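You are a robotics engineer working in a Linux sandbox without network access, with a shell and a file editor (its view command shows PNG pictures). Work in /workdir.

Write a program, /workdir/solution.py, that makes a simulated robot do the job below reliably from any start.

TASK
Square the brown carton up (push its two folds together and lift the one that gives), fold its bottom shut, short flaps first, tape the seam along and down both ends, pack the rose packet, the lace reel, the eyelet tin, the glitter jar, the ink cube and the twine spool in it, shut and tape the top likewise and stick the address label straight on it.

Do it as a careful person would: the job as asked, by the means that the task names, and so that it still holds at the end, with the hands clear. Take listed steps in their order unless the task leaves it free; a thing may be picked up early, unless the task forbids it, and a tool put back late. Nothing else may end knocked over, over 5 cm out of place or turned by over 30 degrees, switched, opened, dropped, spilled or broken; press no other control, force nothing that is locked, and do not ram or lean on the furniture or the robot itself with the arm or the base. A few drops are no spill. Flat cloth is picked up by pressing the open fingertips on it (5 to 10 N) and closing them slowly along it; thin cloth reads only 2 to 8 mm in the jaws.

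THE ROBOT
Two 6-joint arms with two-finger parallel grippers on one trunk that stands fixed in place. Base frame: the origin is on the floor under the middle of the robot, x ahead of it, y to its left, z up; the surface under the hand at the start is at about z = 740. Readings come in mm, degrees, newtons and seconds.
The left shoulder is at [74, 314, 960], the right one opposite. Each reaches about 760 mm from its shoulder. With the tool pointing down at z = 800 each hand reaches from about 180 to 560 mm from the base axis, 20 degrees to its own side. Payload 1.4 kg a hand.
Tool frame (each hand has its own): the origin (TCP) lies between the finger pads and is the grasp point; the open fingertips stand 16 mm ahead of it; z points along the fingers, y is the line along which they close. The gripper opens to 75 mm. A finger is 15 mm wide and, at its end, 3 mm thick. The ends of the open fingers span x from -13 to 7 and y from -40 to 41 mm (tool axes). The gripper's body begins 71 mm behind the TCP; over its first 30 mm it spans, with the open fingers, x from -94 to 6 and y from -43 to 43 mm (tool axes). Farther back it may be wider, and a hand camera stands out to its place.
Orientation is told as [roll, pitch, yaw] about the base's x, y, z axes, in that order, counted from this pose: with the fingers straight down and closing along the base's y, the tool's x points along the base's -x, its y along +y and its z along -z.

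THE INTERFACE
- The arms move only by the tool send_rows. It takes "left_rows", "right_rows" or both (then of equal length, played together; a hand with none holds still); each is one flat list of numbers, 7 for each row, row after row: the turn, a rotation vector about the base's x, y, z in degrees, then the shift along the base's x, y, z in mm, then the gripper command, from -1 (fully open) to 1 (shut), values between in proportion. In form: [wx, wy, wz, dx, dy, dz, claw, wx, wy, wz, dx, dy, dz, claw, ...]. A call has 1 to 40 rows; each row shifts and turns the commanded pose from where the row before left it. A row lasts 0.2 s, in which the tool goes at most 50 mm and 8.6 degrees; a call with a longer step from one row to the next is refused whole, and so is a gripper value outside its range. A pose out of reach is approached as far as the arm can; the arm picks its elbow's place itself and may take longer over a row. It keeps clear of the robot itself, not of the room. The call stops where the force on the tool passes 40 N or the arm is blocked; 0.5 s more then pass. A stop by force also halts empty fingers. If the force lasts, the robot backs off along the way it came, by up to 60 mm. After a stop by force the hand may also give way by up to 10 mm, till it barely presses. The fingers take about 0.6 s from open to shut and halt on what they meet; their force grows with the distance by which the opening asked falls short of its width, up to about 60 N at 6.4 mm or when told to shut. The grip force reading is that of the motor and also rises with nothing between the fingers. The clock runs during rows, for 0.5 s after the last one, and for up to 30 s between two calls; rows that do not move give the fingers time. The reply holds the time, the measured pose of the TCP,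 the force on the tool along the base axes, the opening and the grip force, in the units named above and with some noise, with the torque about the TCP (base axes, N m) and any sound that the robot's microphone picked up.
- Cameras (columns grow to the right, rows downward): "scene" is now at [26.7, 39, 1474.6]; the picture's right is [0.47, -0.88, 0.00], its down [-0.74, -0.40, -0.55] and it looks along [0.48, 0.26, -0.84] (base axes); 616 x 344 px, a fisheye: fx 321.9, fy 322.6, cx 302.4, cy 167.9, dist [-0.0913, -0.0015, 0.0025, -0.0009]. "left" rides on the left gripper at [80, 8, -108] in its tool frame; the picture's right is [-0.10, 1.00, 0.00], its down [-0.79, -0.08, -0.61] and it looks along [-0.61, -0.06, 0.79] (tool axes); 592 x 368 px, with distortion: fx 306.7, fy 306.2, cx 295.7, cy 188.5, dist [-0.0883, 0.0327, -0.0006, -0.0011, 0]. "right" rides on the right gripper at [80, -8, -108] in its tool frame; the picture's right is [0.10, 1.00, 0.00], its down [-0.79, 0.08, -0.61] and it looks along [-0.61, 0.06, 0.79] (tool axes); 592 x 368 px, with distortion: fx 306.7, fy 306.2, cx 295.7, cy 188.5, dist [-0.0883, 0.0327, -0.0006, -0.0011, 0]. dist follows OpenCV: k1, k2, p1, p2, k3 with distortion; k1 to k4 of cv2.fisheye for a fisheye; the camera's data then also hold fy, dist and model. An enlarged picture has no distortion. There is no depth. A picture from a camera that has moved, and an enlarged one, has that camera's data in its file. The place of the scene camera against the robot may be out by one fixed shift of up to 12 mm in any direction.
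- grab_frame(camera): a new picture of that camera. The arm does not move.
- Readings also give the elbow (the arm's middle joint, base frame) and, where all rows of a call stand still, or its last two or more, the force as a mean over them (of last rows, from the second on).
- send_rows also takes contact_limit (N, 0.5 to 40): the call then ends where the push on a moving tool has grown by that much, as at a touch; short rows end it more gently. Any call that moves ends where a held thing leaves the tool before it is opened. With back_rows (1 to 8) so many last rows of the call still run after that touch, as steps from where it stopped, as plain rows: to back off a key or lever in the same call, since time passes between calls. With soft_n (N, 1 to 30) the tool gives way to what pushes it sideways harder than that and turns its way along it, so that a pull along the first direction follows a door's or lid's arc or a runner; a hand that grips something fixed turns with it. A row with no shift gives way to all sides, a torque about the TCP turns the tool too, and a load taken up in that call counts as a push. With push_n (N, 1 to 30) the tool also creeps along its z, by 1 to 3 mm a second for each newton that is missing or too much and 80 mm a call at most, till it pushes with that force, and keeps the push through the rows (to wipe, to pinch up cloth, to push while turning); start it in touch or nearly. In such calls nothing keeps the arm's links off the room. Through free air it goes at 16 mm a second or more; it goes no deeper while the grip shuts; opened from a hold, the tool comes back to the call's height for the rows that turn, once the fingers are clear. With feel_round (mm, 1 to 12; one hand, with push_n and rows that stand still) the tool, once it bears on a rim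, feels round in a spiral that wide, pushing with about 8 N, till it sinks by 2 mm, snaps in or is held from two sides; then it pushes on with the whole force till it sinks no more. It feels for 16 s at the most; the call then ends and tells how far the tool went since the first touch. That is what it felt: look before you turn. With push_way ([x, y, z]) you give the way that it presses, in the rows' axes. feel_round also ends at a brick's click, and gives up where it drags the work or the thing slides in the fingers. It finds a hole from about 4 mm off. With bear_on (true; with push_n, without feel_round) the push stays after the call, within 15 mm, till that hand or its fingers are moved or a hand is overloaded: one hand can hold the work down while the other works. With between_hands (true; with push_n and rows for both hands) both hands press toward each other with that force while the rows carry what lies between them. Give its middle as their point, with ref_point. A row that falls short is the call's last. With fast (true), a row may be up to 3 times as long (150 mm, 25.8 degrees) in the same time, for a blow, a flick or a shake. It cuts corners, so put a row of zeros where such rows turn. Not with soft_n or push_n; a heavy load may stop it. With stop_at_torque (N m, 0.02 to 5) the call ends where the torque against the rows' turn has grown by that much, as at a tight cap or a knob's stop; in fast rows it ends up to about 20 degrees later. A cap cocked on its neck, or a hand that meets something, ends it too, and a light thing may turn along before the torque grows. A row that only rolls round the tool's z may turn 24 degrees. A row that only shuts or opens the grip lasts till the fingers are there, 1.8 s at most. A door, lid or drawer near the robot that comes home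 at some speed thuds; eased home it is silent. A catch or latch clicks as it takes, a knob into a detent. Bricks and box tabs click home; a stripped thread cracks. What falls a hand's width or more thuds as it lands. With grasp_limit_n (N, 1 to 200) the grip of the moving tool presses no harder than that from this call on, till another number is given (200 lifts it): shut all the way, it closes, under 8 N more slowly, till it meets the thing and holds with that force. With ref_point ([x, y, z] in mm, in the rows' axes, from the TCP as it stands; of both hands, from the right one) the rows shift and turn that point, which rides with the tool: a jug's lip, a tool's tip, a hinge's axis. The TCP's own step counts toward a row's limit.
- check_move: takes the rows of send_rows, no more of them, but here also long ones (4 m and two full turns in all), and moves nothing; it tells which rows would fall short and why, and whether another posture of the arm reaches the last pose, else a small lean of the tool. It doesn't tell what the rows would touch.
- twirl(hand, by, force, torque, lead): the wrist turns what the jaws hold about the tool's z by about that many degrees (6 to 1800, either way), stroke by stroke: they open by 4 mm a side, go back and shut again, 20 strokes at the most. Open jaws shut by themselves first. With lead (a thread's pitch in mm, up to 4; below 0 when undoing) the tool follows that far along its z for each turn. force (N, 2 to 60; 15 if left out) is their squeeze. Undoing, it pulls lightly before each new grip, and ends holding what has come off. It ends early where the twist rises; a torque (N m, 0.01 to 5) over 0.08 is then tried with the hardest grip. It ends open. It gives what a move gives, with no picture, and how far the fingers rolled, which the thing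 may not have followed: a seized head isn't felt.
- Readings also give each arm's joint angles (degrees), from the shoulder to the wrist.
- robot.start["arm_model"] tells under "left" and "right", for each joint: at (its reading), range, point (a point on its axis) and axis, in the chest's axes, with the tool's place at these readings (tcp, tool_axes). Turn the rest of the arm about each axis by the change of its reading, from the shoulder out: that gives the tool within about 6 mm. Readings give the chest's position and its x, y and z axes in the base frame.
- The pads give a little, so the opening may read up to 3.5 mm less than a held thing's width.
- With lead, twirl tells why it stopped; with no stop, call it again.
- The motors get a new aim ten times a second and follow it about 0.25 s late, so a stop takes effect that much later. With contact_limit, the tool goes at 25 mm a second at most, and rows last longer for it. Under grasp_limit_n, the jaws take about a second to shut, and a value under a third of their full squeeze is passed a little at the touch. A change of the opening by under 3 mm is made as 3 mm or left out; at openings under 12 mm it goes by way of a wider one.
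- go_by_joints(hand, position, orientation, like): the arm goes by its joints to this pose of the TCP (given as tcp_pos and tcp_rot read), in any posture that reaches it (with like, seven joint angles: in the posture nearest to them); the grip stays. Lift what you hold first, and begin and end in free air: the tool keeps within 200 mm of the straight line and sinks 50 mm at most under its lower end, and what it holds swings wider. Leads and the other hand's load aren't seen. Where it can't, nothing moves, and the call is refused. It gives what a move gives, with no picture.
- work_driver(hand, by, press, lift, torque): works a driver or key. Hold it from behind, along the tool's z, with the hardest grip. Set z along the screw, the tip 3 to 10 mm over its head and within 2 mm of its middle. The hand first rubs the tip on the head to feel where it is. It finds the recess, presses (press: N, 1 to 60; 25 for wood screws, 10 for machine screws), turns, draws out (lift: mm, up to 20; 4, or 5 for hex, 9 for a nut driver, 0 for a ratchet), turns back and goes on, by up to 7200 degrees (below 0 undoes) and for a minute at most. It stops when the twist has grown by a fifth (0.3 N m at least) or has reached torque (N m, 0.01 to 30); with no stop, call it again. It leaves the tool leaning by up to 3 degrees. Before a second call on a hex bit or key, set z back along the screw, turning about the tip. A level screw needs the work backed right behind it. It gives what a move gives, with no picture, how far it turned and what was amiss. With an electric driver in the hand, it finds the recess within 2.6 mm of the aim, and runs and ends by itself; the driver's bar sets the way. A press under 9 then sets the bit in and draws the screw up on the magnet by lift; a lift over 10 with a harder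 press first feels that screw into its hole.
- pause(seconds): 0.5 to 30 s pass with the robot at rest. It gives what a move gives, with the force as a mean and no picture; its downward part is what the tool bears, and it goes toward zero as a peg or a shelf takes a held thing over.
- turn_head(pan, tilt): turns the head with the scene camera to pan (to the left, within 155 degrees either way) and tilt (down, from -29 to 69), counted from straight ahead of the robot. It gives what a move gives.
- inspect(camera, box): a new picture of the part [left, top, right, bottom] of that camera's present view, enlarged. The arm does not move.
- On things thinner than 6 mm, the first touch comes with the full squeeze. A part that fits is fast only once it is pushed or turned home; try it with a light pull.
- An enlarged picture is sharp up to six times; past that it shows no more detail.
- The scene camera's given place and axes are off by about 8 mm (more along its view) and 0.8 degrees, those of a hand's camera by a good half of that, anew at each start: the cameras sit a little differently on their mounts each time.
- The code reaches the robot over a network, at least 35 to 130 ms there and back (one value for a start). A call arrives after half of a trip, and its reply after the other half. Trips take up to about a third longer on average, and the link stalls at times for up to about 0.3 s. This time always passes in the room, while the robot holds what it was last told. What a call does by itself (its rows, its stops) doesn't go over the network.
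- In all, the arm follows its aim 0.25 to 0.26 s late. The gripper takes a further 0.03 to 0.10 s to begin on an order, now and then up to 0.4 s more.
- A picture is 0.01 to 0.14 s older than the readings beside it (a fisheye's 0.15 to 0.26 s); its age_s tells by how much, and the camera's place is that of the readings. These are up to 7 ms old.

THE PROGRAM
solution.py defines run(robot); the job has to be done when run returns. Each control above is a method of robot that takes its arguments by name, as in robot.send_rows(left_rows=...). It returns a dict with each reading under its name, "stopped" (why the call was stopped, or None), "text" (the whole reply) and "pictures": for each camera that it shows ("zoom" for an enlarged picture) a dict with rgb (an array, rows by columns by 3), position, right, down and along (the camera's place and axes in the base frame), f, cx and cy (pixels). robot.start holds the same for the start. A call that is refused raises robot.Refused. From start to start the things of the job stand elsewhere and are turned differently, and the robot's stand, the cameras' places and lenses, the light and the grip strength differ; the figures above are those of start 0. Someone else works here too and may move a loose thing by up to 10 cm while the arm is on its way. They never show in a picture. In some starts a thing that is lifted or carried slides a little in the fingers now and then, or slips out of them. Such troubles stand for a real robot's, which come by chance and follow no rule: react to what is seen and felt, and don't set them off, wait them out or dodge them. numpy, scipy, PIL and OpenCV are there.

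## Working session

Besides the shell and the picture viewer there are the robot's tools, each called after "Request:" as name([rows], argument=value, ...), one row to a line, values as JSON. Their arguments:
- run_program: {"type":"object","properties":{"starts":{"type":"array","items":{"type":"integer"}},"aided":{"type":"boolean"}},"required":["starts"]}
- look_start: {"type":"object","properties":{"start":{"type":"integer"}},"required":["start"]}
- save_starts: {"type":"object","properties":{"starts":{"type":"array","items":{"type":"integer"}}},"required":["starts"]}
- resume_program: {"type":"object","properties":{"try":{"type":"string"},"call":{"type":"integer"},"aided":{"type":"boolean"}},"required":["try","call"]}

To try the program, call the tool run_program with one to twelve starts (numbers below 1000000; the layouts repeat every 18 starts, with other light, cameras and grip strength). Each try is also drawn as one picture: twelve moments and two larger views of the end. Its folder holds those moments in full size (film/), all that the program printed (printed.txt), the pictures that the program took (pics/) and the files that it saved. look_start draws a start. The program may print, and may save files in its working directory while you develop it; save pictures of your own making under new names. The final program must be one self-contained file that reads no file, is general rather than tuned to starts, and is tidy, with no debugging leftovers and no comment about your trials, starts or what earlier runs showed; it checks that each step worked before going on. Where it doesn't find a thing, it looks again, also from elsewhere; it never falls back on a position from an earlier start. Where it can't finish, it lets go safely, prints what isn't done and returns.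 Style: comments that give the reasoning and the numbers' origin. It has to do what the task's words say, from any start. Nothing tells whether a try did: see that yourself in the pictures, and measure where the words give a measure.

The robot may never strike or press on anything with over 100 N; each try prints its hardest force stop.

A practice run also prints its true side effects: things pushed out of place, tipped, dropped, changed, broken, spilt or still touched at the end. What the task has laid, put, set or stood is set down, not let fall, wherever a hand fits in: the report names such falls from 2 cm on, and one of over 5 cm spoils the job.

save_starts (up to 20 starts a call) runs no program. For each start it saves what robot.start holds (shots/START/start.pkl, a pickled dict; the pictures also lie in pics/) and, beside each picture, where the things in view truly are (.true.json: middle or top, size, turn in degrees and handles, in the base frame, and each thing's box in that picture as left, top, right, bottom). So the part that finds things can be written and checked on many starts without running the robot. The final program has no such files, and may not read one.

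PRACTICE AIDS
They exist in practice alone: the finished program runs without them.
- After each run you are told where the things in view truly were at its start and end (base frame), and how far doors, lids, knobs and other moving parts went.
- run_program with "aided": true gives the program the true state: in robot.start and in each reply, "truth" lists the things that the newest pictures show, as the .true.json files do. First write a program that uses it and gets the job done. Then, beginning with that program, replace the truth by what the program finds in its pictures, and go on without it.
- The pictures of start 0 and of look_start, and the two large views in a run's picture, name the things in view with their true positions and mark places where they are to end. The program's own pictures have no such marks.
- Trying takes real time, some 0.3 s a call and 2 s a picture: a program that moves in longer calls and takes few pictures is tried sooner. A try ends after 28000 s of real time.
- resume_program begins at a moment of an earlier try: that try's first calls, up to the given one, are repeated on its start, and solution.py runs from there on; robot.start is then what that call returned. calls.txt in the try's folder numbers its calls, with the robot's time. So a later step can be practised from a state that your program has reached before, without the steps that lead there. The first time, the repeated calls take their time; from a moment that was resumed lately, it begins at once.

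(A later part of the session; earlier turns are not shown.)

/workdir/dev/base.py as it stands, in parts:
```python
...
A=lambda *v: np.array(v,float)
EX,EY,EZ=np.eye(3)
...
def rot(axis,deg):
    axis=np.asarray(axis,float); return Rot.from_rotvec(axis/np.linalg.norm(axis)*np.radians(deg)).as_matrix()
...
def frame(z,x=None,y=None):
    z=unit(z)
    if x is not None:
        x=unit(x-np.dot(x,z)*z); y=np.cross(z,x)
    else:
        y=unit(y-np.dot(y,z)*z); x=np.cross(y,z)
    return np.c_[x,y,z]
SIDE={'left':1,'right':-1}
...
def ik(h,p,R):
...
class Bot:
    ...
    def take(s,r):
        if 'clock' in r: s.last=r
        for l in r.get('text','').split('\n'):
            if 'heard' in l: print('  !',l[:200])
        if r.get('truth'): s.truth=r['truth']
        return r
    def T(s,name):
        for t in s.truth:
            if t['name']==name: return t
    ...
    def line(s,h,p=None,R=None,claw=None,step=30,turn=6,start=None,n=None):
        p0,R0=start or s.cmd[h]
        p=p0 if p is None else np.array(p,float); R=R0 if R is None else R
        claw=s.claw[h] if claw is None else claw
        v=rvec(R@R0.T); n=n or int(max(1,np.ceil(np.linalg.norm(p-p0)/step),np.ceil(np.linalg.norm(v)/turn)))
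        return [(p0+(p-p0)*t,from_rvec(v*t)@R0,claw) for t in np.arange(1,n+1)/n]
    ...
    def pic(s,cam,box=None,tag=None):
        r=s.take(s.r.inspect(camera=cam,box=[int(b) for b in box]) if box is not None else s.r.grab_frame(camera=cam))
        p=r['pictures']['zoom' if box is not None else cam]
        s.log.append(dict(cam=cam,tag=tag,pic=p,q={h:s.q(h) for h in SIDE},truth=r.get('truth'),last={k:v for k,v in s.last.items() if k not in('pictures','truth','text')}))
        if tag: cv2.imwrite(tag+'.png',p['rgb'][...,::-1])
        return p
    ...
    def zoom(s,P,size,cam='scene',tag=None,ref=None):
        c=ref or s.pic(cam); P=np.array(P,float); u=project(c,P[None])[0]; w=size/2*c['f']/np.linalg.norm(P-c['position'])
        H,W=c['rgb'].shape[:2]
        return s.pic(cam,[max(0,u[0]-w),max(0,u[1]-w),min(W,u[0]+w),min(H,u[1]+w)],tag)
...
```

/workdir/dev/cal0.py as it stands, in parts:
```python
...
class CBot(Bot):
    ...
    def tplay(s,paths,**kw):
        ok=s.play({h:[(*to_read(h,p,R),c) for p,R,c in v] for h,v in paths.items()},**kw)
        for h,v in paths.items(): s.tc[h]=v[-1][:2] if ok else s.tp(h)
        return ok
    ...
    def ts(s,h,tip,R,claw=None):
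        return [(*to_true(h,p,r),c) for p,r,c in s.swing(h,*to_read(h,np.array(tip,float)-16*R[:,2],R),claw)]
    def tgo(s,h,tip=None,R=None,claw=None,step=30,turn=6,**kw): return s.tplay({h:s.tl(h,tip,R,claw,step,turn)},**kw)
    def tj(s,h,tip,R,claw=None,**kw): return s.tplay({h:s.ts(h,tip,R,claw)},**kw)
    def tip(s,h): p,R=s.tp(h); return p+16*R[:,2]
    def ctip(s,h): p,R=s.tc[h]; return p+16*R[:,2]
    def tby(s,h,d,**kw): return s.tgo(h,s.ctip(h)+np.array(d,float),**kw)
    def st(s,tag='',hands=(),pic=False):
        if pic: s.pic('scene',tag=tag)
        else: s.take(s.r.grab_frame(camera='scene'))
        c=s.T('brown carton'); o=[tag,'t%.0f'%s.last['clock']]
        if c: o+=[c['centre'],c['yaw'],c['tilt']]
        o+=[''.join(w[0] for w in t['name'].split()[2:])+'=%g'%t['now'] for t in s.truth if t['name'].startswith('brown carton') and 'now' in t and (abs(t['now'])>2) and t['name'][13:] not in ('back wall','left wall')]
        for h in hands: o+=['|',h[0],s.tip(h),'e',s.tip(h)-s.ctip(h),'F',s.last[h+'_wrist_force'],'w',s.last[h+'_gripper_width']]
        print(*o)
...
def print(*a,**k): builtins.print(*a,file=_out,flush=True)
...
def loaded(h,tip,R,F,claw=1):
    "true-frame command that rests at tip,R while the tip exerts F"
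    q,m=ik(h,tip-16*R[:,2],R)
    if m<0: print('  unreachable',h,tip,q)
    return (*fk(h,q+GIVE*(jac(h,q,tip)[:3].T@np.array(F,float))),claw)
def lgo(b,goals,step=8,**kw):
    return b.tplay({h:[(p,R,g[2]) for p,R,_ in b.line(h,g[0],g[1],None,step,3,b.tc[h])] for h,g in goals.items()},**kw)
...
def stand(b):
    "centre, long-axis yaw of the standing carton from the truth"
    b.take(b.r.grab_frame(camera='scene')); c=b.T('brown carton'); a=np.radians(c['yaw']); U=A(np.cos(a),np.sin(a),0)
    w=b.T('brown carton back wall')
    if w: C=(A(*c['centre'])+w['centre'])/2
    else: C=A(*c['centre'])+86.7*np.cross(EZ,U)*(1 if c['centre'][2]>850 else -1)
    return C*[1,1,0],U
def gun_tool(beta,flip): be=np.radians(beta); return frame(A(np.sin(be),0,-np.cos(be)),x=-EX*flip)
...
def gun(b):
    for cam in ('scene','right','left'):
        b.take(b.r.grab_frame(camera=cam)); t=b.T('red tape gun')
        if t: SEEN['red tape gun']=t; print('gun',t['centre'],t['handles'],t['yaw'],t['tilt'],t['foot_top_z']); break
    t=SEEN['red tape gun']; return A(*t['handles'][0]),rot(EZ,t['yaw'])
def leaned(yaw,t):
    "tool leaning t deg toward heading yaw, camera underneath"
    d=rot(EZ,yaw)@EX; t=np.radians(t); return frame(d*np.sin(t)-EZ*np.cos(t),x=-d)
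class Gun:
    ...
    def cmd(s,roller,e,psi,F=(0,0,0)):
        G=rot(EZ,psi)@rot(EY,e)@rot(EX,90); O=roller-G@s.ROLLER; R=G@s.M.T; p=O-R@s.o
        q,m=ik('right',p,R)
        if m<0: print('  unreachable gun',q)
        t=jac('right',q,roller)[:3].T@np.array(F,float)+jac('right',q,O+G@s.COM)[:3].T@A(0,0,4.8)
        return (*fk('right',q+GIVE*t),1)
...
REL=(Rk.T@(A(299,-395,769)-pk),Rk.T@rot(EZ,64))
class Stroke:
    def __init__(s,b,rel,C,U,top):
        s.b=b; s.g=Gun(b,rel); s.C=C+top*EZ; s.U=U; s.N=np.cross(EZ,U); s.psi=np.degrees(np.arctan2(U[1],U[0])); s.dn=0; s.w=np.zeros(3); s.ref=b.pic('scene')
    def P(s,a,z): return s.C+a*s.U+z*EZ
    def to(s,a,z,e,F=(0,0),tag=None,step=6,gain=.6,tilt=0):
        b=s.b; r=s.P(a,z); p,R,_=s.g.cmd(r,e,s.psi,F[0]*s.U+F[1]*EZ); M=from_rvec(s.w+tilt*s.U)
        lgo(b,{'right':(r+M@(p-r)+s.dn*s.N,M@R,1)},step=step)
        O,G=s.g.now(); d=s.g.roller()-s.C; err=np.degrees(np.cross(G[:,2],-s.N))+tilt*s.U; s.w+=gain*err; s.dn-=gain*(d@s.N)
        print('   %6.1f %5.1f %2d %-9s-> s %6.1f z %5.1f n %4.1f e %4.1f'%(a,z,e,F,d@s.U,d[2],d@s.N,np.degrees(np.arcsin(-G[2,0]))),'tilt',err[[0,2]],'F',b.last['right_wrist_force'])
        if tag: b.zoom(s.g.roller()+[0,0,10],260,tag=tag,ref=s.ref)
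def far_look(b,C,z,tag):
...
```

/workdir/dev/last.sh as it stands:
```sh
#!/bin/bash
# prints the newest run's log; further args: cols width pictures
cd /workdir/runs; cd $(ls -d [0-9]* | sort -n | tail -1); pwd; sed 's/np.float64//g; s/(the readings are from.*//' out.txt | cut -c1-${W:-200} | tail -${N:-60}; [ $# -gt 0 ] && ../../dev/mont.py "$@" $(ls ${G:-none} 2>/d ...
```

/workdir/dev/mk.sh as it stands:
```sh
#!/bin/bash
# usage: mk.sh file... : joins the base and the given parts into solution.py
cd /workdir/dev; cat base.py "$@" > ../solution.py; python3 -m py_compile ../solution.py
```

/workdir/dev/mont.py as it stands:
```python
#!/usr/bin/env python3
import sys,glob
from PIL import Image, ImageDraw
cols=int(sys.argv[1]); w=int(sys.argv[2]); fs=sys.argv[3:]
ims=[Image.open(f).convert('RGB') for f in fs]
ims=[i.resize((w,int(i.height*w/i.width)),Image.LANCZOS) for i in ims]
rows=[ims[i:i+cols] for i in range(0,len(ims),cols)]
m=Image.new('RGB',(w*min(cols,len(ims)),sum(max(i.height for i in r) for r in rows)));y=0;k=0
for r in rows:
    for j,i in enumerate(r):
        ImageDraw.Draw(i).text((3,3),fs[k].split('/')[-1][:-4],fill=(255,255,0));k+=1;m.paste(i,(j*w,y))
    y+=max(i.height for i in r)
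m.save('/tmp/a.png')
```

```bash
cd /workdir; N=90 W=160 G='a.png c.png f.png g.png' dev/last.sh 2 640
```

```text
/workdir/runs/040_start0
    125.0  50.0 72 (0, 0)   -> s  121.9 z  58.1 n -4.5 e 72.2 tilt [2.3 0.7] F [-6.8, -2.2, -10.3]
    160.0  15.0 72 (0, 0)   -> s  155.4 z  19.8 n -2.4 e 73.0 tilt [1.1 0.8] F [7.0, 1.6, 0.9]
    155.0 -50.0 75 (0, 0)   -> s  151.6 z -46.4 n -2.4 e 75.8 tilt [0.7 0.3] F [1.1, 0.6, -2.2]
    150.0 -50.0 75 (0, 0)   -> s  147.4 z -47.6 n -2.8 e 76.1 tilt [ 0.6 -0.1] F [7.3, 1.0, -0.6]
gun [554.0, -13.0, 1031.0] [[516.0, -11.0, 1117.0]] -4.0 89 [866.0, 1195.0]
[ 521.1  -16.3 1113.4]
    136.0 -50.0 75 (-3, 0)  -> s  135.6 z -47.4 n  2.2 e 75.9 tilt [-0.4 -0. ] F [0.7, -0.9, -6.3]
    136.0 -40.0 75 (-3, 0)  -> s  135.2 z -35.8 n  2.4 e 75.7 tilt [-0.3 -0. ] F [-6.5, -1.8, -7.5]
    136.0 -30.0 75 (-3, 0)  -> s  135.2 z -24.4 n  0.6 e 75.5 tilt [ 0.1 -0. ] F [-4.1, -1.5, -7.3]
    136.0 -20.0 75 (-3, 0)  -> s  135.5 z -14.6 n -0.5 e 75.8 tilt [0.2 0. ] F [-2.2, -1.8, -6.5]
    136.0 -10.0 75 (-3, 0)  -> s  135.2 z  -6.3 n -0.3 e 75.7 tilt [0.  0.1] F [-1.6, -1.1, -6.3]
    136.0   0.0 75 (-1.5, 0)-> s  131.1 z   3.4 n -0.8 e 76.5 tilt [0.1 0.2] F [-4.6, -0.3, -6.7]
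    134.0  10.0 73 (0, -1)  -> s  128.6 z   9.4 n -2.0 e 74.7 tilt [0.2 0.1] F [5.3, 0.1, 0.4]
    123.5  12.5 72 (0, -4)  -> s  117.4 z  10.2 n -5.1 e 74.0 tilt [0.7 0.3] F [-6.9, -2.5, -7.0]
    110.0  12.5 72 (0, -4)  -> s  104.7 z  10.9 n  0.7 e 73.8 tilt [0.1 0.1] F [4.9, 0.4, 0.4]
     95.0  12.5 72 (0, -4)  -> s   89.5 z  10.8 n -0.5 e 74.0 tilt [ 0. -0.] F [4.7, 0.9, 0.6]
     80.0  12.5 72 (0, -4)  -> s   74.0 z  10.9 n -1.5 e 74.1 tilt [0.2 0.1] F [4.1, 1.2, -0.5]
     65.0  12.5 72 (0, -4)  -> s   56.7 z  11.1 n -0.6 e 74.2 tilt [0.2 0. ] F [2.7, 0.6, 0.5]
     50.0  12.5 72 (0, -4)  -> s   45.4 z  11.1 n  2.1 e 73.8 tilt [-0.3 -0. ] F [5.5, 0.9, 1.3]
gun [447.0, -11.0, 1090.0] [[404.0, -11.0, 1175.0]] 0.0 90 [925.0, 1255.0]
[ 409.8  -12.7 1171. ]
  ! heard: rip
up t347 [389.0, -97.0, 876.0] -1.0 90 lbf=98.3 bbf=90.2 fbf=90.3
  ! heard: rip
a2 t354 [389.0, -115.0, 876.0] -1.0 90 bbf=88.5 lbf=98.3 fbf=53.5 rbf=98.8 btf=-3.6 | l [358.4  54.6 926.3] e [-19.3  -2.   11.5] F [2.8, 2.3, 17.8] w 0.0
     20.0  12.5 62 (0, -4)  -> s   16.7 z  12.1 n  0.9 e 63.4 tilt [-0.4  0.2] F [4.2, 1.0, 0.1]
    -20.0  12.5 55 (0, -4)  -> s  -21.1 z  13.0 n  2.1 e 56.3 tilt [-0.4  0.2] F [1.1, 0.7, 0.5]
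    -60.0  12.5 48 (0, -4)  -> s  -57.9 z  13.8 n  1.1 e 48.6 tilt [-0.4  0.1] F [2.0, 0.8, 0.9]
   -100.0  12.5 42 (0, -4)  -> s  -96.7 z  15.3 n  1.2 e 42.2 tilt [-0.6  0.3] F [2.1, 0.8, 0.7]
   -118.0  12.5 40 (0, -4)  -> s -114.1 z  16.1 n  1.3 e 40.0 tilt [-0.3 -0. ] F [1.0, 0.4, 1.4]
   -135.0  10.0 40 (0, -1)  -> s -134.0 z   9.4 n -0.9 e 40.9 tilt [ 0.6 -0.4] F [0.5, 0.9, -3.6]
   -141.0  -8.0 40 (0, 0)   -> s -137.9 z  -5.7 n -1.3 e 40.0 tilt [0.2 0. ] F [1.0, -2.0, -5.5]
   -136.0 -10.0 40 (3, 0)   -> s -129.5 z  -5.7 n -1.7 e 39.3 tilt [0.1 0.6] F [-4.1, -1.3, -3.8]
   -136.0 -20.0 40 (3, 0)   -> s -129.3 z -13.5 n -1.4 e 39.3 tilt [-0.2  0.4] F [-2.7, 1.6, -1.1]
   -136.0 -30.0 40 (3, 0)   -> s -129.8 z -23.6 n  0.2 e 39.3 tilt [-0.2  0.3] F [-4.9, -1.0, -0.8]
   -136.0 -40.0 40 (3, 0)   -> s -129.6 z -32.7 n  0.5 e 39.1 tilt [-0.2  0.2] F [-2.5, 0.3, -2.9]
   -136.0 -55.0 40 (3, 0)   -> s -129.6 z -48.7 n  0.5 e 39.2 tilt [-0.1 -0.1] F [-0.9, -0.2, -1.7]
gun [183.0, -9.0, 1002.0] [[100.0, -10.0, 1047.0]] 1.0 90 [856.0, 1147.0]
[ 108.1   -8.6 1050.9]
   -136.0 -55.0 48 (3, 0)   -> s -130.6 z -47.1 n  5.3 e 46.8 tilt [ 0.1 -1.5] F [-5.4, 0.9, -4.6]
   -136.0 -55.0 55 (3, 0)   -> s -131.7 z -44.9 n  3.7 e 54.0 tilt [-0.3 -0.7] F [-4.3, -1.2, -4.6]
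   -136.0 -55.0 62 (3, 0)   -> s -132.9 z -45.5 n  2.8 e 61.3 tilt [-0.2 -0.6] F [-5.2, -0.5, -3.3]
   -136.0 -55.0 70 (3, 0)   -> s -137.0 z -44.0 n  6.1 e 69.9 tilt [-0.9 -1.1] F [-5.1, -2.1, -3.9]
   -150.0 -55.0 70 (0, 0)   -> s -154.1 z -50.1 n -3.8 e 70.9 tilt [ 0.7 -0. ] F [-2.9, -1.5, -5.9]
   -170.0 -30.0 70 (0, 0)   -> s -169.0 z -27.5 n -8.9 e 70.2 tilt [1.2 0.6] F [0.7, 1.2, -1.7]
   -170.0  40.0 70 (0, 0)   -> s -169.8 z  41.9 n -0.9 e 70.5 tilt [0.4 0.4] F [0.2, -1.0, -6.4]
e t402 [399.0, -112.0, 876.0] -1.0 90 bbf=53.6 lbf=98.3 rbf=98.8 fbf=53.5
  unreachable gun [-46.3  25.  117.7 118.5  55.8 113.5]
  unreachable right [ 252.3 -315.1 1003.6] [-46.3  25.  117.7 120.6  55.3 110.7] -32.61282476428492
  unreachable right [ 250.9 -310.6 1003.1] [-46.   24.1 119.1 120.   54.5 110.9] -32.02116671374995
  ! right hand out of reach, approached as far as the arm can: row 30 (row 30: joint 4 at its end (1 is at the shoulder); short by 5.0 mm and 5.0 degrees)
  stopped: None
```

View /tmp/a.png

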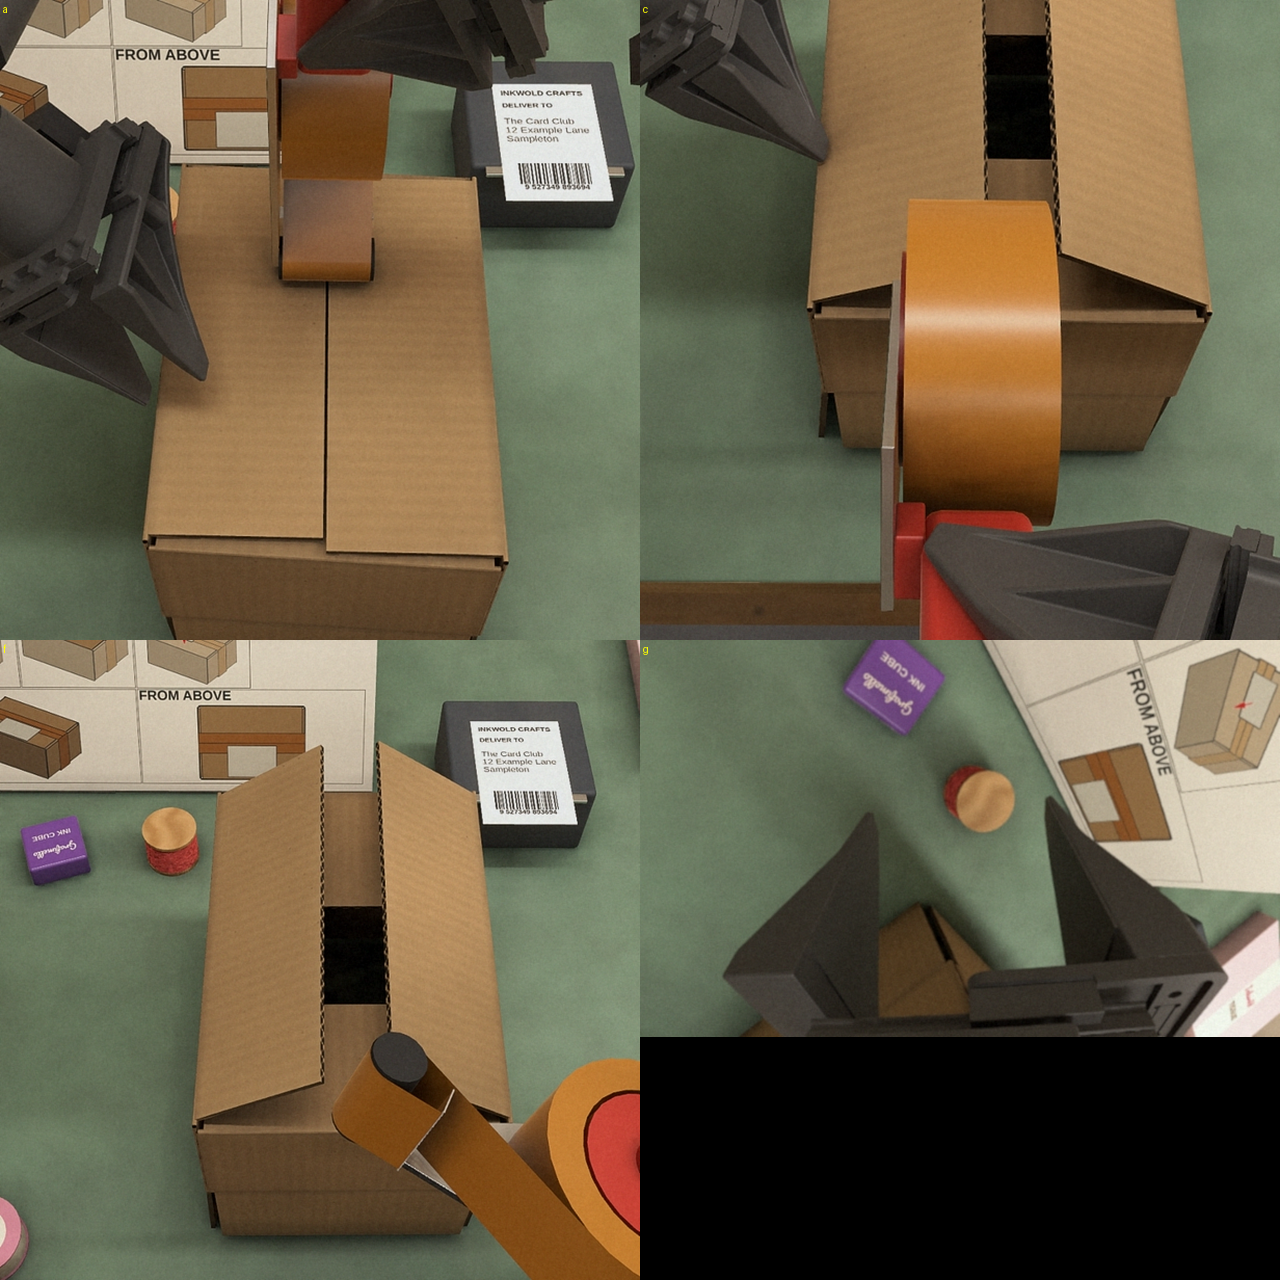

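```bash
cd /workdir; python3 - <<'E'
s=open('dev/cal0.py').read()
s=s.replace("lgo(b,{'right':(r+M@(p-r)+s.dn*s.N,M@R,1)},step=step)","goal={'right':(r+M@(p-r)+s.dn*s.N,M@R,1)}\n        if s.hold: goal['left']=loaded('left',s.hold[0],s.hold[1],-s.hold[2]*EZ-F[0]*s.U*s.share,s.hold[3])\n        n=max(len(b.line(h,g[0],g[1],None,step,3,b.tc[h])) for h,g in goal.items())\n        b.tplay({h:[(p,R,g[2]) for p,R,_ in b.line(h,g[0],g[1],start=b.tc[h],n=n)] for h,g in goal.items()})")
s=s.replace("s.ref=b.pic('scene')\n    def P","s.ref=b.pic('scene'); s.hold=None; s.share=.7\n    def P")
s=s.replace("'F',b.last['right_wrist_force'])\n        if tag","'F',b.last['right_wrist_force'],*(('L',b.tip('left')-s.hold[0],b.last['left_wrist_force']) if s.hold else ()))\n        if tag")
open('dev/cal0.py','w').write(s)
E
cat > dev/e23.py <<'E'
def run(robot):
    b=CBot(robot); C,U=stand(b); U=U*np.sign(U[0]); S=Stroke(b,REL,C+4*U,U,926); g=S.g; to=S.to; N=S.N
    RL=leaned(-35,35); S.hold=(b.tip('left'),RL,14,-1)
    b.tby('right',[0,0,120])
    p,R,_=g.cmd(S.P(110,40)-N*130,66,S.psi); b.tj('right',p+16*R[:,2],R)
    to(125,50,72,step=20); to(160,15,72,step=15); to(150,-65,75,step=12)
    to(136,-65,75,(-3,0),step=3)
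    for z,f in ((-65,5),(-58,5),(-58,7),(-50,7),(-50,9),(-42,9),(-30,9),(-20,9),(-12,9)): to(136,z,75,(-f,0),step=3)
    b.st('w')
    to(136,-8,75,(-2,0),step=3); to(134,10,73,(0,-1),step=3); to(123.5,12.5,72,(0,-4),step=3)
    for s,f in ((123,8),(110,8),(95,8),(80,8),(65,8),(50,8)): to(s,12.5,72,(0,-f),step=4)
    b.st('x'); S.hold=None
    b.tgo('left',b.tip('left')+[0,0,5],RL,step=6); b.tby('left',[0,0,20]); b.st('up')
    b.tplay({'left':[(*b.tc['left'],1)]*6})
    R=frame(-N*np.sin(.75)-EZ*np.cos(.75),x=-U)
    b.tgo('left',C+58*N-40*U+EZ*965,R,1); b.zoom(C+EZ*930,330,tag='a',ref=S.ref)
    b.tgo('left',C+58*N-40*U+EZ*932,step=6); S.hold=(b.tip('left'),R,14,1)
    for s,e,f in ((50,72,8),(25,65,7),(0,60,6),(-25,55,5),(-50,50,4),(-75,45,8),(-100,42,8),(-118,40,8)): to(s,12.5,e,(0,-f),step=5)
    to(-120,12.5,40,(0,-2),step=3); to(-135,10,40,(0,-1),step=3); to(-141,-8,40,(0,0),step=3); to(-136,-10,40,(3,0),'c',3)
    for z,f in ((-10,5),(-10,7),(-10,9),(-20,9),(-30,9),(-40,9),(-55,9),(-65,9)): to(-136,z,40,(f,0),step=3)
    b.st('y')
    for e in (48,55,62,70): to(-136,-65,e,(6,0),step=3)
    to(-150,-65,70,step=3); to(-170,-30,70,step=5);to(-170,40,70,step=10); b.take(robot.pause(seconds=2))
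    b.tgo('left',b.tip('left')+[0,0,25],R,step=6); b.tby('left',[0,100,60]); b.st('e')
    b.tgo('right',b.ctip('right')+[80,-60,0]); b.tj('right',A(300,-330,900),rot(EZ,65)@gun_tool(22,-1))
    b.zoom(C+EZ*900,380,tag='f',ref=S.ref)
E
dev/mk.sh cal0.py e23.py
```

```text
(no output)
```

Request:
resume_program(try="035_start0", call=253, aided=true)

```text
start 0: the program ran to its end; ended at 438 s after 71 calls; force stops 0; side effects: order gun is still touched; picture: runs/041_start0/film.png
truly, at the start (base frame, mm): brown carton middle [405.0, 35.0, 742.0], turned -90.0 degrees; rose packet middle [387.0, 220.0, 757.0], turned 75.0 degrees; brown carton inside top [360.0, 35.0, 828.0], turned -90.0 degrees; lace reel middle [267.0, 219.0, 753.0], turned 16.0 degrees; eyelet tin middle [332.0, 386.0, 753.0], turned 11.0 degrees; glitter jar middle [620.0, 325.0, 759.0], turned 45.0 degrees; ink cube middle [603.0, 218.0, 752.0], turned 109.0 degrees; twine spool middle [607.0, 117.0, 759.0], turned -140.0 degrees; address label middle [640.0, -180.0, 815.0], turned -90.0 degrees; brown carton back bottom flap middle [311.0, -135.0, 752.0], turned to 0.0 degrees (shut 90.0, open 0.0); brown carton front bottom flap middle [311.0, 35.0, 742.0], turned to 0.0 degrees (shut 90.0, open 0.0); brown carton left bottom flap middle [315.0, 70.0, 749.0], turned to 0.0 degrees (shut 90.0, open 0.0); brown carton back wall middle [405.0, -135.0, 752.0], turned to 178.0 degrees (shut 90.0, open 0.0); brown carton left wall middle [405.0, 70.0, 749.0], turned to 2.0 degrees (shut 90.0, open 0.0); brown carton back top flap middle [499.0, -135.0, 752.0], turned to 0.0 degrees (shut 90.0, open 0.0); second stapler arm middle [417.0, 485.0, 781.0], turned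 to -0.0 degrees (shut 0.0, open 9.0)
truly, at the end (base frame, mm): brown carton middle [380.0, -82.0, 876.0], turned -2.0 degrees; rose packet middle [364.0, 318.0, 757.0], turned 100.0 degrees; brown carton inside top [383.0, 4.0, 921.0], turned -2.0 degrees; lace reel middle [267.0, 219.0, 753.0], turned 16.0 degrees; eyelet tin middle [332.0, 386.0, 753.0], turned 11.0 degrees; glitter jar middle [620.0, 325.0, 759.0], turned 45.0 degrees; ink cube middle [603.0, 218.0, 752.0], turned 109.0 degrees; twine spool middle [607.0, 117.0, 759.0], turned -140.0 degrees; address label middle [640.0, -180.0, 815.0], turned -90.0 degrees; red tape gun middle [303.0, -284.0, 915.0], turned 65.0 degrees; brown carton back wall middle [392.0, 91.0, 876.0], turned to 92.1 degrees (shut 90.0, open 0.0); brown carton back bottom flap middle [391.0, 48.0, 927.0], turned to 90.5 degrees (shut 90.0, open 0.0); brown carton left bottom flap middle [307.0, 6.0, 917.0], turned to 98.1 degrees (shut 90.0, open 0.0); brown carton left wall middle [265.0, 9.0, 876.0], turned to 87.9 degrees (shut 90.0, open 0.0); brown carton front bottom flap middle [382.0, -39.0, 927.0], turned to 90.4 degrees (shut 90.0, open 0.0); brown carton back top flap middle [392.0, 90.0, 783.0], turned to 1.6 degrees (shut 90.0, open 0.0)
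truly, parts that move: brown carton back bottom flap turns from 90 (shut) to 0 (open) degrees: 0 at the start, 0 to 90.5 on the way, 90.5 at the end; brown carton front bottom flap turns from 90 (shut) to 0 (open) degrees: 0 at the start, 0 to 90.5 on the way, 90.4 at the end; brown carton left bottom flap turns from 90 (shut) to 0 (open) degrees: 0 at the start, 0 to 98.3 on the way, 98.1 at the end; brown carton back wall turns from 90 (shut) to 0 (open) degrees: 178 at the start, 92.1 to 178 on the way, 92.1 at the end; brown carton left wall turns from 90 (shut) to 0 (open) degrees: 2 at the start, 2 to 87.9 on the way, 87.9 at the end; brown carton back top flap turns from 90 (shut) to 0 (open) degrees: 0 at the start, -3.1 to 1.6 on the way, 1.6 at the end; second stapler arm turns from 0 (shut) to 9 (open) degrees: -0 at the start, -0 to -0 on the way, -0 at the end; brown carton left top flap turns from 90 (shut) to 0 (open) degrees: -0 at the start, -0 to -0 on the way, -0 at the end
```

```bash
cd /workdir; N=90 W=160 G='a.png c.png f.png' dev/last.sh 3 560
```

```text
/workdir/runs/041_start0
    125.0  50.0 72 (0, 0)   -> s  120.1 z  52.5 n -3.0 e 72.4 tilt [2.6 0.8] F [-7.1, -1.6, -8.5] L [-3.1  2.4 -8. ] [-1.7, 0.3, 20.3]
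    160.0  15.0 72 (0, 0)   -> s  157.3 z  17.8 n -4.1 e 72.8 tilt [1.2 0.9] F [-6.1, -1.7, -6.3] L [-3.1  2.4 -8. ] [-1.1, 0.9, 21.0]
    150.0 -65.0 75 (0, 0)   -> s  147.6 z -62.9 n -1.8 e 75.8 tilt [0.5 0.3] F [5.1, 1.2, -0.8] L [-3.1  2.4 -8. ] [-1.8, 0.0, 21.0]
    136.0 -65.0 75 (-3, 0)  -> s  136.6 z -61.3 n  1.9 e 75.8 tilt [-0.5  0.2] F [7.1, 0.6, -2.8] L [-1.9  3.  -8. ] [-4.4, -0.8, 21.9]
    136.0 -65.0 75 (-5, 0)  -> s  133.9 z -59.9 n  1.3 e 76.3 tilt [-0.1 -0.1] F [1.3, -0.8, -7.4] L [-1.5  2.9 -7.3] [-5.2, 0.6, 22.0]
    136.0 -58.0 75 (-5, 0)  -> s  133.4 z -52.4 n -0.0 e 76.2 tilt [-0.1 -0.1] F [0.9, -0.6, -6.9] L [-1.5  2.9 -7.4] [-6.1, 0.1, 21.0]
  ! heard: rip
    136.0 -58.0 75 (-7, 0)  -> s  131.9 z -53.2 n  0.1 e 76.6 tilt [-0.2 -0.1] F [6.2, 0.6, -3.8] L [-0.8  2.7 -6.3] [-5.0, 0.2, 20.6]
    136.0 -50.0 75 (-7, 0)  -> s  131.4 z -45.9 n  0.1 e 76.5 tilt [-0.1 -0.2] F [4.2, -0.7, -6.3] L [-0.8  2.7 -6.3] [-5.9, -0.4, 20.6]
    136.0 -50.0 75 (-9, 0)  -> s  128.3 z -44.3 n -0.4 e 77.2 tilt [ 0.1 -0.2] F [7.7, 0.0, -3.7] L [-0.4  3.3 -7. ] [-5.8, -0.1, 22.0]
  ! heard: rip
    136.0 -42.0 75 (-9, 0)  -> s  129.1 z -34.8 n -0.0 e 77.0 tilt [ 0.1 -0.2] F [12.5, 0.9, -0.8] L [-0.4  3.4 -7. ] [-6.5, -0.2, 22.7]
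    136.0 -30.0 75 (-9, 0)  -> s  129.5 z -26.2 n  0.5 e 77.2 tilt [-0.1  0.4] F [11.9, 0.6, -1.5] L [-0.4  3.5 -7. ] [-7.8, -1.2, 21.0]
  ! heard: rip
    136.0 -20.0 75 (-9, 0)  -> s  128.3 z -17.0 n -1.0 e 77.3 tilt [ 0.3 -0.2] F [2.2, -1.0, -6.7] L [-0.4  3.5 -7. ] [-7.6, -0.7, 22.2]
    136.0 -12.0 75 (-9, 0)  -> s  128.2 z  -8.2 n -1.3 e 77.2 tilt [ 0.3 -0.1] F [-1.0, -1.0, -8.7] L [-0.4  3.5 -7. ] [-6.0, -0.8, 22.9]
w t338 [390.0, -100.0, 876.0] -1.0 90 lbf=98.3 fbf=90.5 bbf=90.5
    136.0  -8.0 75 (-2, 0)  -> s  133.5 z  -2.5 n  0.3 e 75.9 tilt [0.1 0.3] F [-2.8, -0.5, -6.5] L [-2.1  3.4 -8.3] [-5.0, 1.2, 21.9]
    134.0  10.0 73 (0, -1)  -> s  129.6 z  12.5 n -1.8 e 74.6 tilt [0.4 0.4] F [-3.8, -0.5, -7.2] L [-3.   2.7 -8.2] [-2.7, 1.2, 21.4]
    123.5  12.5 72 (0, -4)  -> s  118.3 z  10.6 n -3.9 e 73.8 tilt [0.7 0.4] F [4.4, 0.8, -0.2] L [-2.9  2.7 -8.2] [-3.9, 1.0, 21.7]
  ! heard: rip
    123.0  12.5 72 (0, -8)  -> s  116.7 z   9.2 n -4.1 e 74.4 tilt [0.6 0.6] F [-6.0, -0.9, -4.3] L [-2.9  2.7 -8.2] [-3.1, 0.6, 22.3]
    110.0  12.5 72 (0, -8)  -> s  105.8 z   9.9 n -0.9 e 73.9 tilt [0.2 0.2] F [6.7, 1.0, 4.0] L [-2.9  2.7 -8.2] [-2.6, 1.0, 22.3]
  ! heard: rip
     95.0  12.5 72 (0, -8)  -> s   92.0 z   9.5 n -0.8 e 73.8 tilt [ 0.  -0.1] F [4.0, 0.2, 0.8] L [-2.9  2.7 -8.2] [-2.4, 0.9, 21.2]
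     80.0  12.5 72 (0, -8)  -> s   76.6 z   9.7 n -0.5 e 74.0 tilt [0.1 0.1] F [3.2, -0.1, 2.5] L [-2.9  2.7 -8.2] [-3.4, 0.7, 21.8]
  ! heard: rip
     65.0  12.5 72 (0, -8)  -> s   61.6 z  10.1 n -0.2 e 73.8 tilt [ 0.1 -0.1] F [3.8, 0.8, 2.8] L [-2.9  2.7 -8.2] [-2.8, 0.4, 21.8]
  ! heard: rip
     50.0  12.5 72 (0, -8)  -> s   44.5 z  10.1 n -2.0 e 74.2 tilt [0.2 0. ] F [0.3, -0.5, -0.8] L [-2.9  2.7 -8.2] [-2.1, 0.5, 23.3]
x t354 [390.0, -101.0, 876.0] -1.0 90 lbf=98.3 fbf=90.5 bbf=90.5
up t356 [384.0, -95.0, 876.0] -2.0 90 lbf=98.3 fbf=90.5 bbf=90.5
     50.0  12.5 72 (0, -8)  -> s   41.6 z  10.3 n  1.9 e 74.6 tilt [-0.4  0.1] F [2.9, 0.1, 2.6] L [-2.9  5.8 -4.4] [6.0, -0.8, 23.3]
  ! heard: rip
     25.0  12.5 65 (0, -7)  -> s   21.0 z  10.9 n  1.5 e 66.7 tilt [-0.8 -0. ] F [3.2, -0.4, 4.1] L [-3.1  5.2 -4.3] [5.8, 1.1, 22.1]
  ! heard: rip
      0.0  12.5 60 (0, -6)  -> s   -3.6 z  11.5 n  2.6 e 61.7 tilt [-0.2 -0.2] F [0.5, 0.1, -2.7] L [-3.2  5.2 -4.3] [6.8, 1.0, 21.3]
    -25.0  12.5 55 (0, -5)  -> s  -27.8 z  12.2 n  0.1 e 56.5 tilt [-0.2  0.2] F [2.2, 2.0, 3.0] L [-3.2  5.2 -4.3] [6.0, 1.0, 21.5]
    -50.0  12.5 50 (0, -4)  -> s  -51.1 z  13.0 n  1.0 e 51.1 tilt [-0.1  0.2] F [2.0, 0.6, 2.0] L [-3.2  5.2 -4.3] [5.6, 0.3, 22.4]
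  ! heard: snap, rip
    -75.0  12.5 45 (0, -8)  -> s  -76.2 z  12.2 n  1.5 e 46.3 tilt [-0.4 -0.1] F [0.7, -0.5, 4.6] L [-3.2  5.2 -4.3] [4.5, 1.1, 22.1]
  ! heard: rip
   -100.0  12.5 42 (0, -8)  -> s -100.8 z  13.5 n  1.6 e 43.2 tilt [-0.2  0.1] F [0.5, -0.4, -2.6] L [-3.4  5.3 -4.1] [5.4, 0.0, 22.6]
  ! heard: rip
   -118.0  12.5 40 (0, -8)  -> s -116.8 z  14.1 n -0.3 e 40.9 tilt [-0.4  0.2] F [1.3, -0.4, 3.3] L [-3.4  5.3 -4.1] [4.6, 0.9, 22.1]
   -120.0  12.5 40 (0, -2)  -> s -118.2 z  16.7 n -0.5 e 40.4 tilt [-0.1 -0. ] F [0.0, 0.1, 0.7] L [-3.4  5.3 -4.1] [5.3, 1.7, 21.4]
   -135.0  10.0 40 (0, -1)  -> s -134.0 z  11.9 n -0.6 e 40.4 tilt [ 0.2 -0.2] F [0.0, 0.4, -3.3] L [-3.4  5.3 -4.1] [5.0, 0.7, 22.3]
   -141.0  -8.0 40 (0, 0)   -> s -138.5 z  -1.4 n  1.3 e 40.1 tilt [-0.4 -0.1] F [-0.1, -1.3, -0.3] L [-3.4  5.3 -4.1] [4.6, 1.7, 22.1]
  ! heard: rip
   -136.0 -10.0 40 (3, 0)   -> s -134.5 z  -0.2 n  3.8 e 40.1 tilt [-1.1  0.1] F [-6.7, -1.8, -0.3] L [-3.6  5.5 -4.1] [6.9, 0.4, 22.1]
   -136.0 -10.0 40 (5, 0)   -> s -133.8 z   0.3 n  4.1 e 40.1 tilt [-1.2  0.1] F [-6.9, 0.0, -2.3] L [-3.9  5.6 -4.1] [5.8, 0.0, 20.8]
   -136.0 -10.0 40 (7, 0)   -> s -133.9 z   0.5 n  0.8 e 39.7 tilt [ 0.1 -0.3] F [-7.9, 0.4, -5.2] L [-4.2  4.5 -4.3] [8.8, 0.2, 20.8]
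   -136.0 -10.0 40 (9, 0)   -> s -132.8 z   0.6 n  0.1 e 39.7 tilt [ 0.1 -0.1] F [-8.4, 0.1, -4.2] L [-4.3  4.2 -4.3] [7.6, 1.4, 22.2]
   -136.0 -20.0 40 (9, 0)   -> s -130.6 z   0.9 n  5.4 e 39.2 tilt [-1.7  0.3] F [-10.3, -0.3, 2.9] L [-4.2  4.2 -4.3] [7.1, 1.5, 22.1]
   -136.0 -30.0 40 (9, 0)   -> s -130.0 z   0.1 n 11.2 e 38.6 tilt [-2.7 -0.2] F [-12.4, -1.9, 5.3] L [-4.1  4.2 -4.3] [8.1, 2.0, 22.1]
   -136.0 -40.0 40 (9, 0)   -> s -130.6 z  -2.1 n 15.2 e 37.9 tilt [-2.7 -1. ] F [-13.4, -0.9, 2.2] L [-4.1  4.2 -4.4] [7.0, 1.6, 21.8]
   -136.0 -55.0 40 (9, 0)   -> s -130.5 z  -5.2 n 17.7 e 37.2 tilt [-2.8 -1.5] F [-14.4, -0.8, 8.5] L [-4.1  4.2 -4.4] [9.5, 2.0, 21.7]
   -136.0 -65.0 40 (9, 0)   -> s -131.2 z  -6.8 n 19.6 e 36.6 tilt [-2.5 -2. ] F [-14.6, -1.1, 8.6] L [-4.1  4.1 -4.4] [8.6, 0.8, 22.1]
y t404 [383.0, -95.0, 876.0] -4.0 90 bbf=90.5 lbf=98.3 fbf=90.4 ftf=3.4
   -136.0 -65.0 48 (6, 0)   -> s -131.6 z  -7.2 n 18.7 e 44.8 tilt [-2.2 -1.8] F [-11.2, 2.5, 3.8] L [-3.8  3.2 -4.2] [8.3, -1.8, 20.0]
   -136.0 -65.0 55 (6, 0)   -> s -130.5 z  -5.4 n 16.5 e 52.0 tilt [-2.1 -1.1] F [-11.6, 3.7, 6.6] L [-3.8  3.1 -4.2] [8.3, -2.0, 19.6]
   -136.0 -65.0 62 (6, 0)   -> s -130.1 z  -5.8 n 13.5 e 58.6 tilt [-1.1 -1.5] F [-11.4, 4.1, 4.1] L [-3.7  2.7 -4.2] [6.0, -2.6, 19.7]
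   -136.0 -65.0 70 (6, 0)   -> s -128.7 z  -6.0 n  8.4 e 66.5 tilt [-0.8 -1.6] F [-12.8, 5.9, 6.7] L [-3.9  2.3 -4.1] [7.4, -2.9, 20.6]
   -150.0 -65.0 70 (0, 0)   -> s -135.8 z  -7.9 n  0.7 e 66.1 tilt [0.1 0.3] F [-2.7, 4.0, 4.4] L [-2.4  2.8 -3.9] [2.7, -4.1, 17.8]
   -170.0 -30.0 70 (0, 0)   -> s -168.3 z -19.2 n -76.2 e 65.7 tilt [12.6  4.6] F [-1.6, -2.0, -9.0] L [-3.3  3.9 -3.9] [3.3, -1.5, 18.3]
   -170.0  40.0 70 (0, 0)   -> s -170.5 z  47.2 n -34.7 e 69.2 tilt [5.5 2.2] F [-1.6, -0.1, -6.9] L [-3.1  4.9 -3.9] [4.8, -0.9, 18.7]
e t430 [380.0, -82.0, 876.0] -2.0 90 bbf=90.5 lbf=98.1 fbf=90.4
  ! heard: snap
```

View /tmp/a.png

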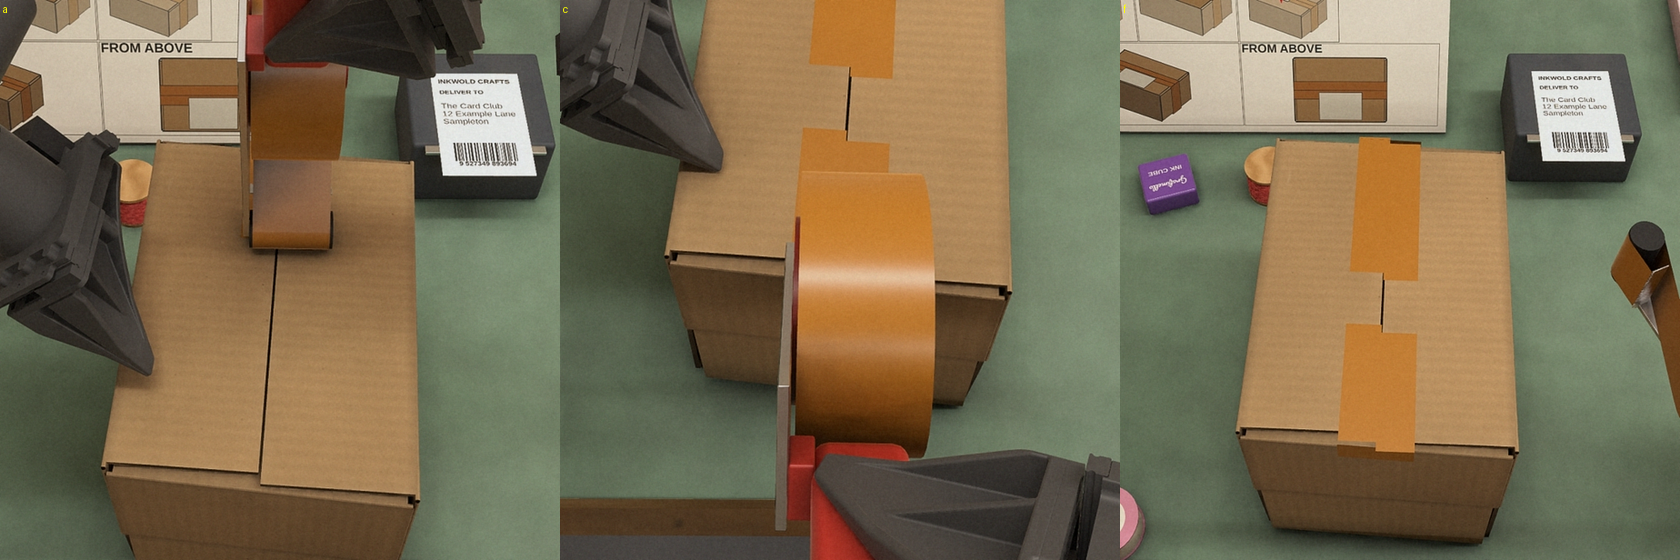

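```bash
cd /workdir
tail -1 runs/041_start0/calls.txt
cat > /tmp/r3.py <<'E'
exec(open('/workdir/dev/base.py').read())
import itertools
def sq(h,c,al,ph,flip):
    s=SIDE[h]; a=np.radians(al); d=rot(EY,ph)@EX
    R=frame(-s*EY*np.cos(a)+d*np.sin(a),x=s*EY*flip)
    return c+s*88*EY-16*R[:,2],R
res=[]
for X,al,p0,flip in itertools.product((340,370,400),(25,32,38,45),(0,10,20,30,40),(1,-1)):
    ms=[]
    for z,dp in ((876,0),(930,30),(930,60),(864,90),(864,0),(900,30),(880,60),(795,90)):
        q,m=ik('left',*sq('left',A(X,0,z),al,p0+dp,flip)); ms.append(m)
    res.append((min(ms),int(np.argmin(ms)),X,al,p0,flip))
res.sort(reverse=True)
for r in res[:14]: print('%.0f'%r[0],r[1:])
X,al,p0,flip=res[0][2:]
for z,dp in ((876,0),(930,30),(930,60),(864,90),(864,0),(900,30),(880,60),(795,90)): print(ik('left',*sq('left',A(X,0,z),al,p0+dp,flip)))
E
python3 /tmp/r3.py
```

```text
324 438.4 s inspect
17 (3, 400, 32, 40, -1)
17 (2, 400, 32, 30, -1)
17 (2, 400, 25, 40, -1)
17 (2, 400, 25, 30, -1)
17 (2, 400, 38, 30, -1)
16 (2, 370, 32, 40, -1)
16 (2, 370, 38, 40, -1)
16 (3, 400, 25, 40, 1)
16 (2, 370, 25, 40, -1)
16 (2, 400, 45, 30, -1)
15 (2, 340, 32, 40, -1)
15 (4, 370, 25, 30, -1)
15 (4, 400, 32, 30, 1)
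15 (2, 340, 25, 40, -1)
(array([  6.6,  28.6, 144.5, -48.9,  37.3,  97. ]), np.float64(20.99269873151782))
(array([  6.1,  16.2, 127.8,   7.6,  34.5, 100.1]), np.float64(17.872632644227537))
(array([  5.6,  26.8, 108.8,  45.4,  31.5, 100.5]), np.float64(17.471585522844208))
(array([ 5.2, 50.2, 92.2, 70.6, 28.9, 98.2]), np.float64(17.438601742376164))
(array([  6.6,  31.9, 144.4, -52. ,  37.3,  97. ]), np.float64(20.99269873151782))
(array([  6.1,  21.2, 129.9,   0.4,  34.5, 100.1]), np.float64(17.872632644227537))
(array([  5.6,  33.4, 112.2,  35.5,  31.5, 100.5]), np.float64(17.471585522844208))
(array([ 5.2, 60.7, 90.8, 61.5, 28.9, 98.2]), np.float64(19.8265415422414))
```

```bash
cd /workdir; cat >> dev/cal0.py <<'E'
def sq(h,c,N,ph,out=0,al=32):
    s=SIDE[h]; a=np.radians(al); U=np.cross(N,EZ); d=rot(N,ph)@U
    R=frame(-s*N*np.cos(a)+d*np.sin(a),x=-s*N); return c+s*(88+out)*N+3*R[:,0],R
def sql(b,c,N,ph,F,step=8,out=0):
    goal={h:loaded(h,*sq(h,c,N,ph,out),-SIDE[h]*F*N,-1) for h in SIDE}
    n=max(len(b.line(h,g[0],g[1],None,step,4,b.tc[h])) for h,g in goal.items())
    return b.tplay({h:[(p,R,g[2]) for p,R,_ in b.line(h,g[0],g[1],start=b.tc[h],n=n)] for h,g in goal.items()})
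E
cat > dev/e24.py <<'E'
def run(robot):
    b=CBot(robot); C,U=stand(b); U=U*np.sign(U[0]); N=np.cross(EZ,U); print(C,U)
    R=rot(EZ,65)@gun_tool(22,-1); b.tgo('right',A(300,-380,790),R); b.tgo('right',A(300,-380,752),step=6); b.tplay({'right':[(*b.tc['right'],-.5)]*4}); b.tby('right',[0,0,120]); gun(b)
    for k,(z0,zm,z1,off) in enumerate(((876,935,864,0),(864,895,794,20))):
        c=C+z0*EZ-off*U; p0=32
        b.tplay({h:b.ts(h,*sq(h,c+50*EZ,N,p0+20,70),-1) for h in SIDE})
        sql(b,c,N,p0,0,20,30); b.st(f'a{k}',SIDE,True)
        sql(b,c,N,p0,0,5); b.st(f'b{k}',SIDE); sql(b,c,N,p0,7,4); b.st(f'c{k}',SIDE,True)
        C=A(400,0,0); N=EY; U=EX; z1+=off; zm+=off
        for j,(z,dp) in enumerate(((z0+20,0),(zm-5,15),(zm,30),(zm,50),(zm-10,70),(z1+20,90),(z1-3,90))):
            sql(b,C+z*EZ,N,p0+dp,7); b.st(f'd{k}{j}',SIDE if j in(0,3,6) else [],True)
        sql(b,C+z1*EZ,N,p0+90,0,4); sql(b,C+z1*EZ,N,p0+90,0,6,30); sql(b,C+(z1+60)*EZ,N,p0+60,0,20,70); b.st(f'e{k}',[],True)
        t=b.T('brown carton'); print(t)
E
dev/mk.sh cal0.py e24.py
```

```text
(no output)
```

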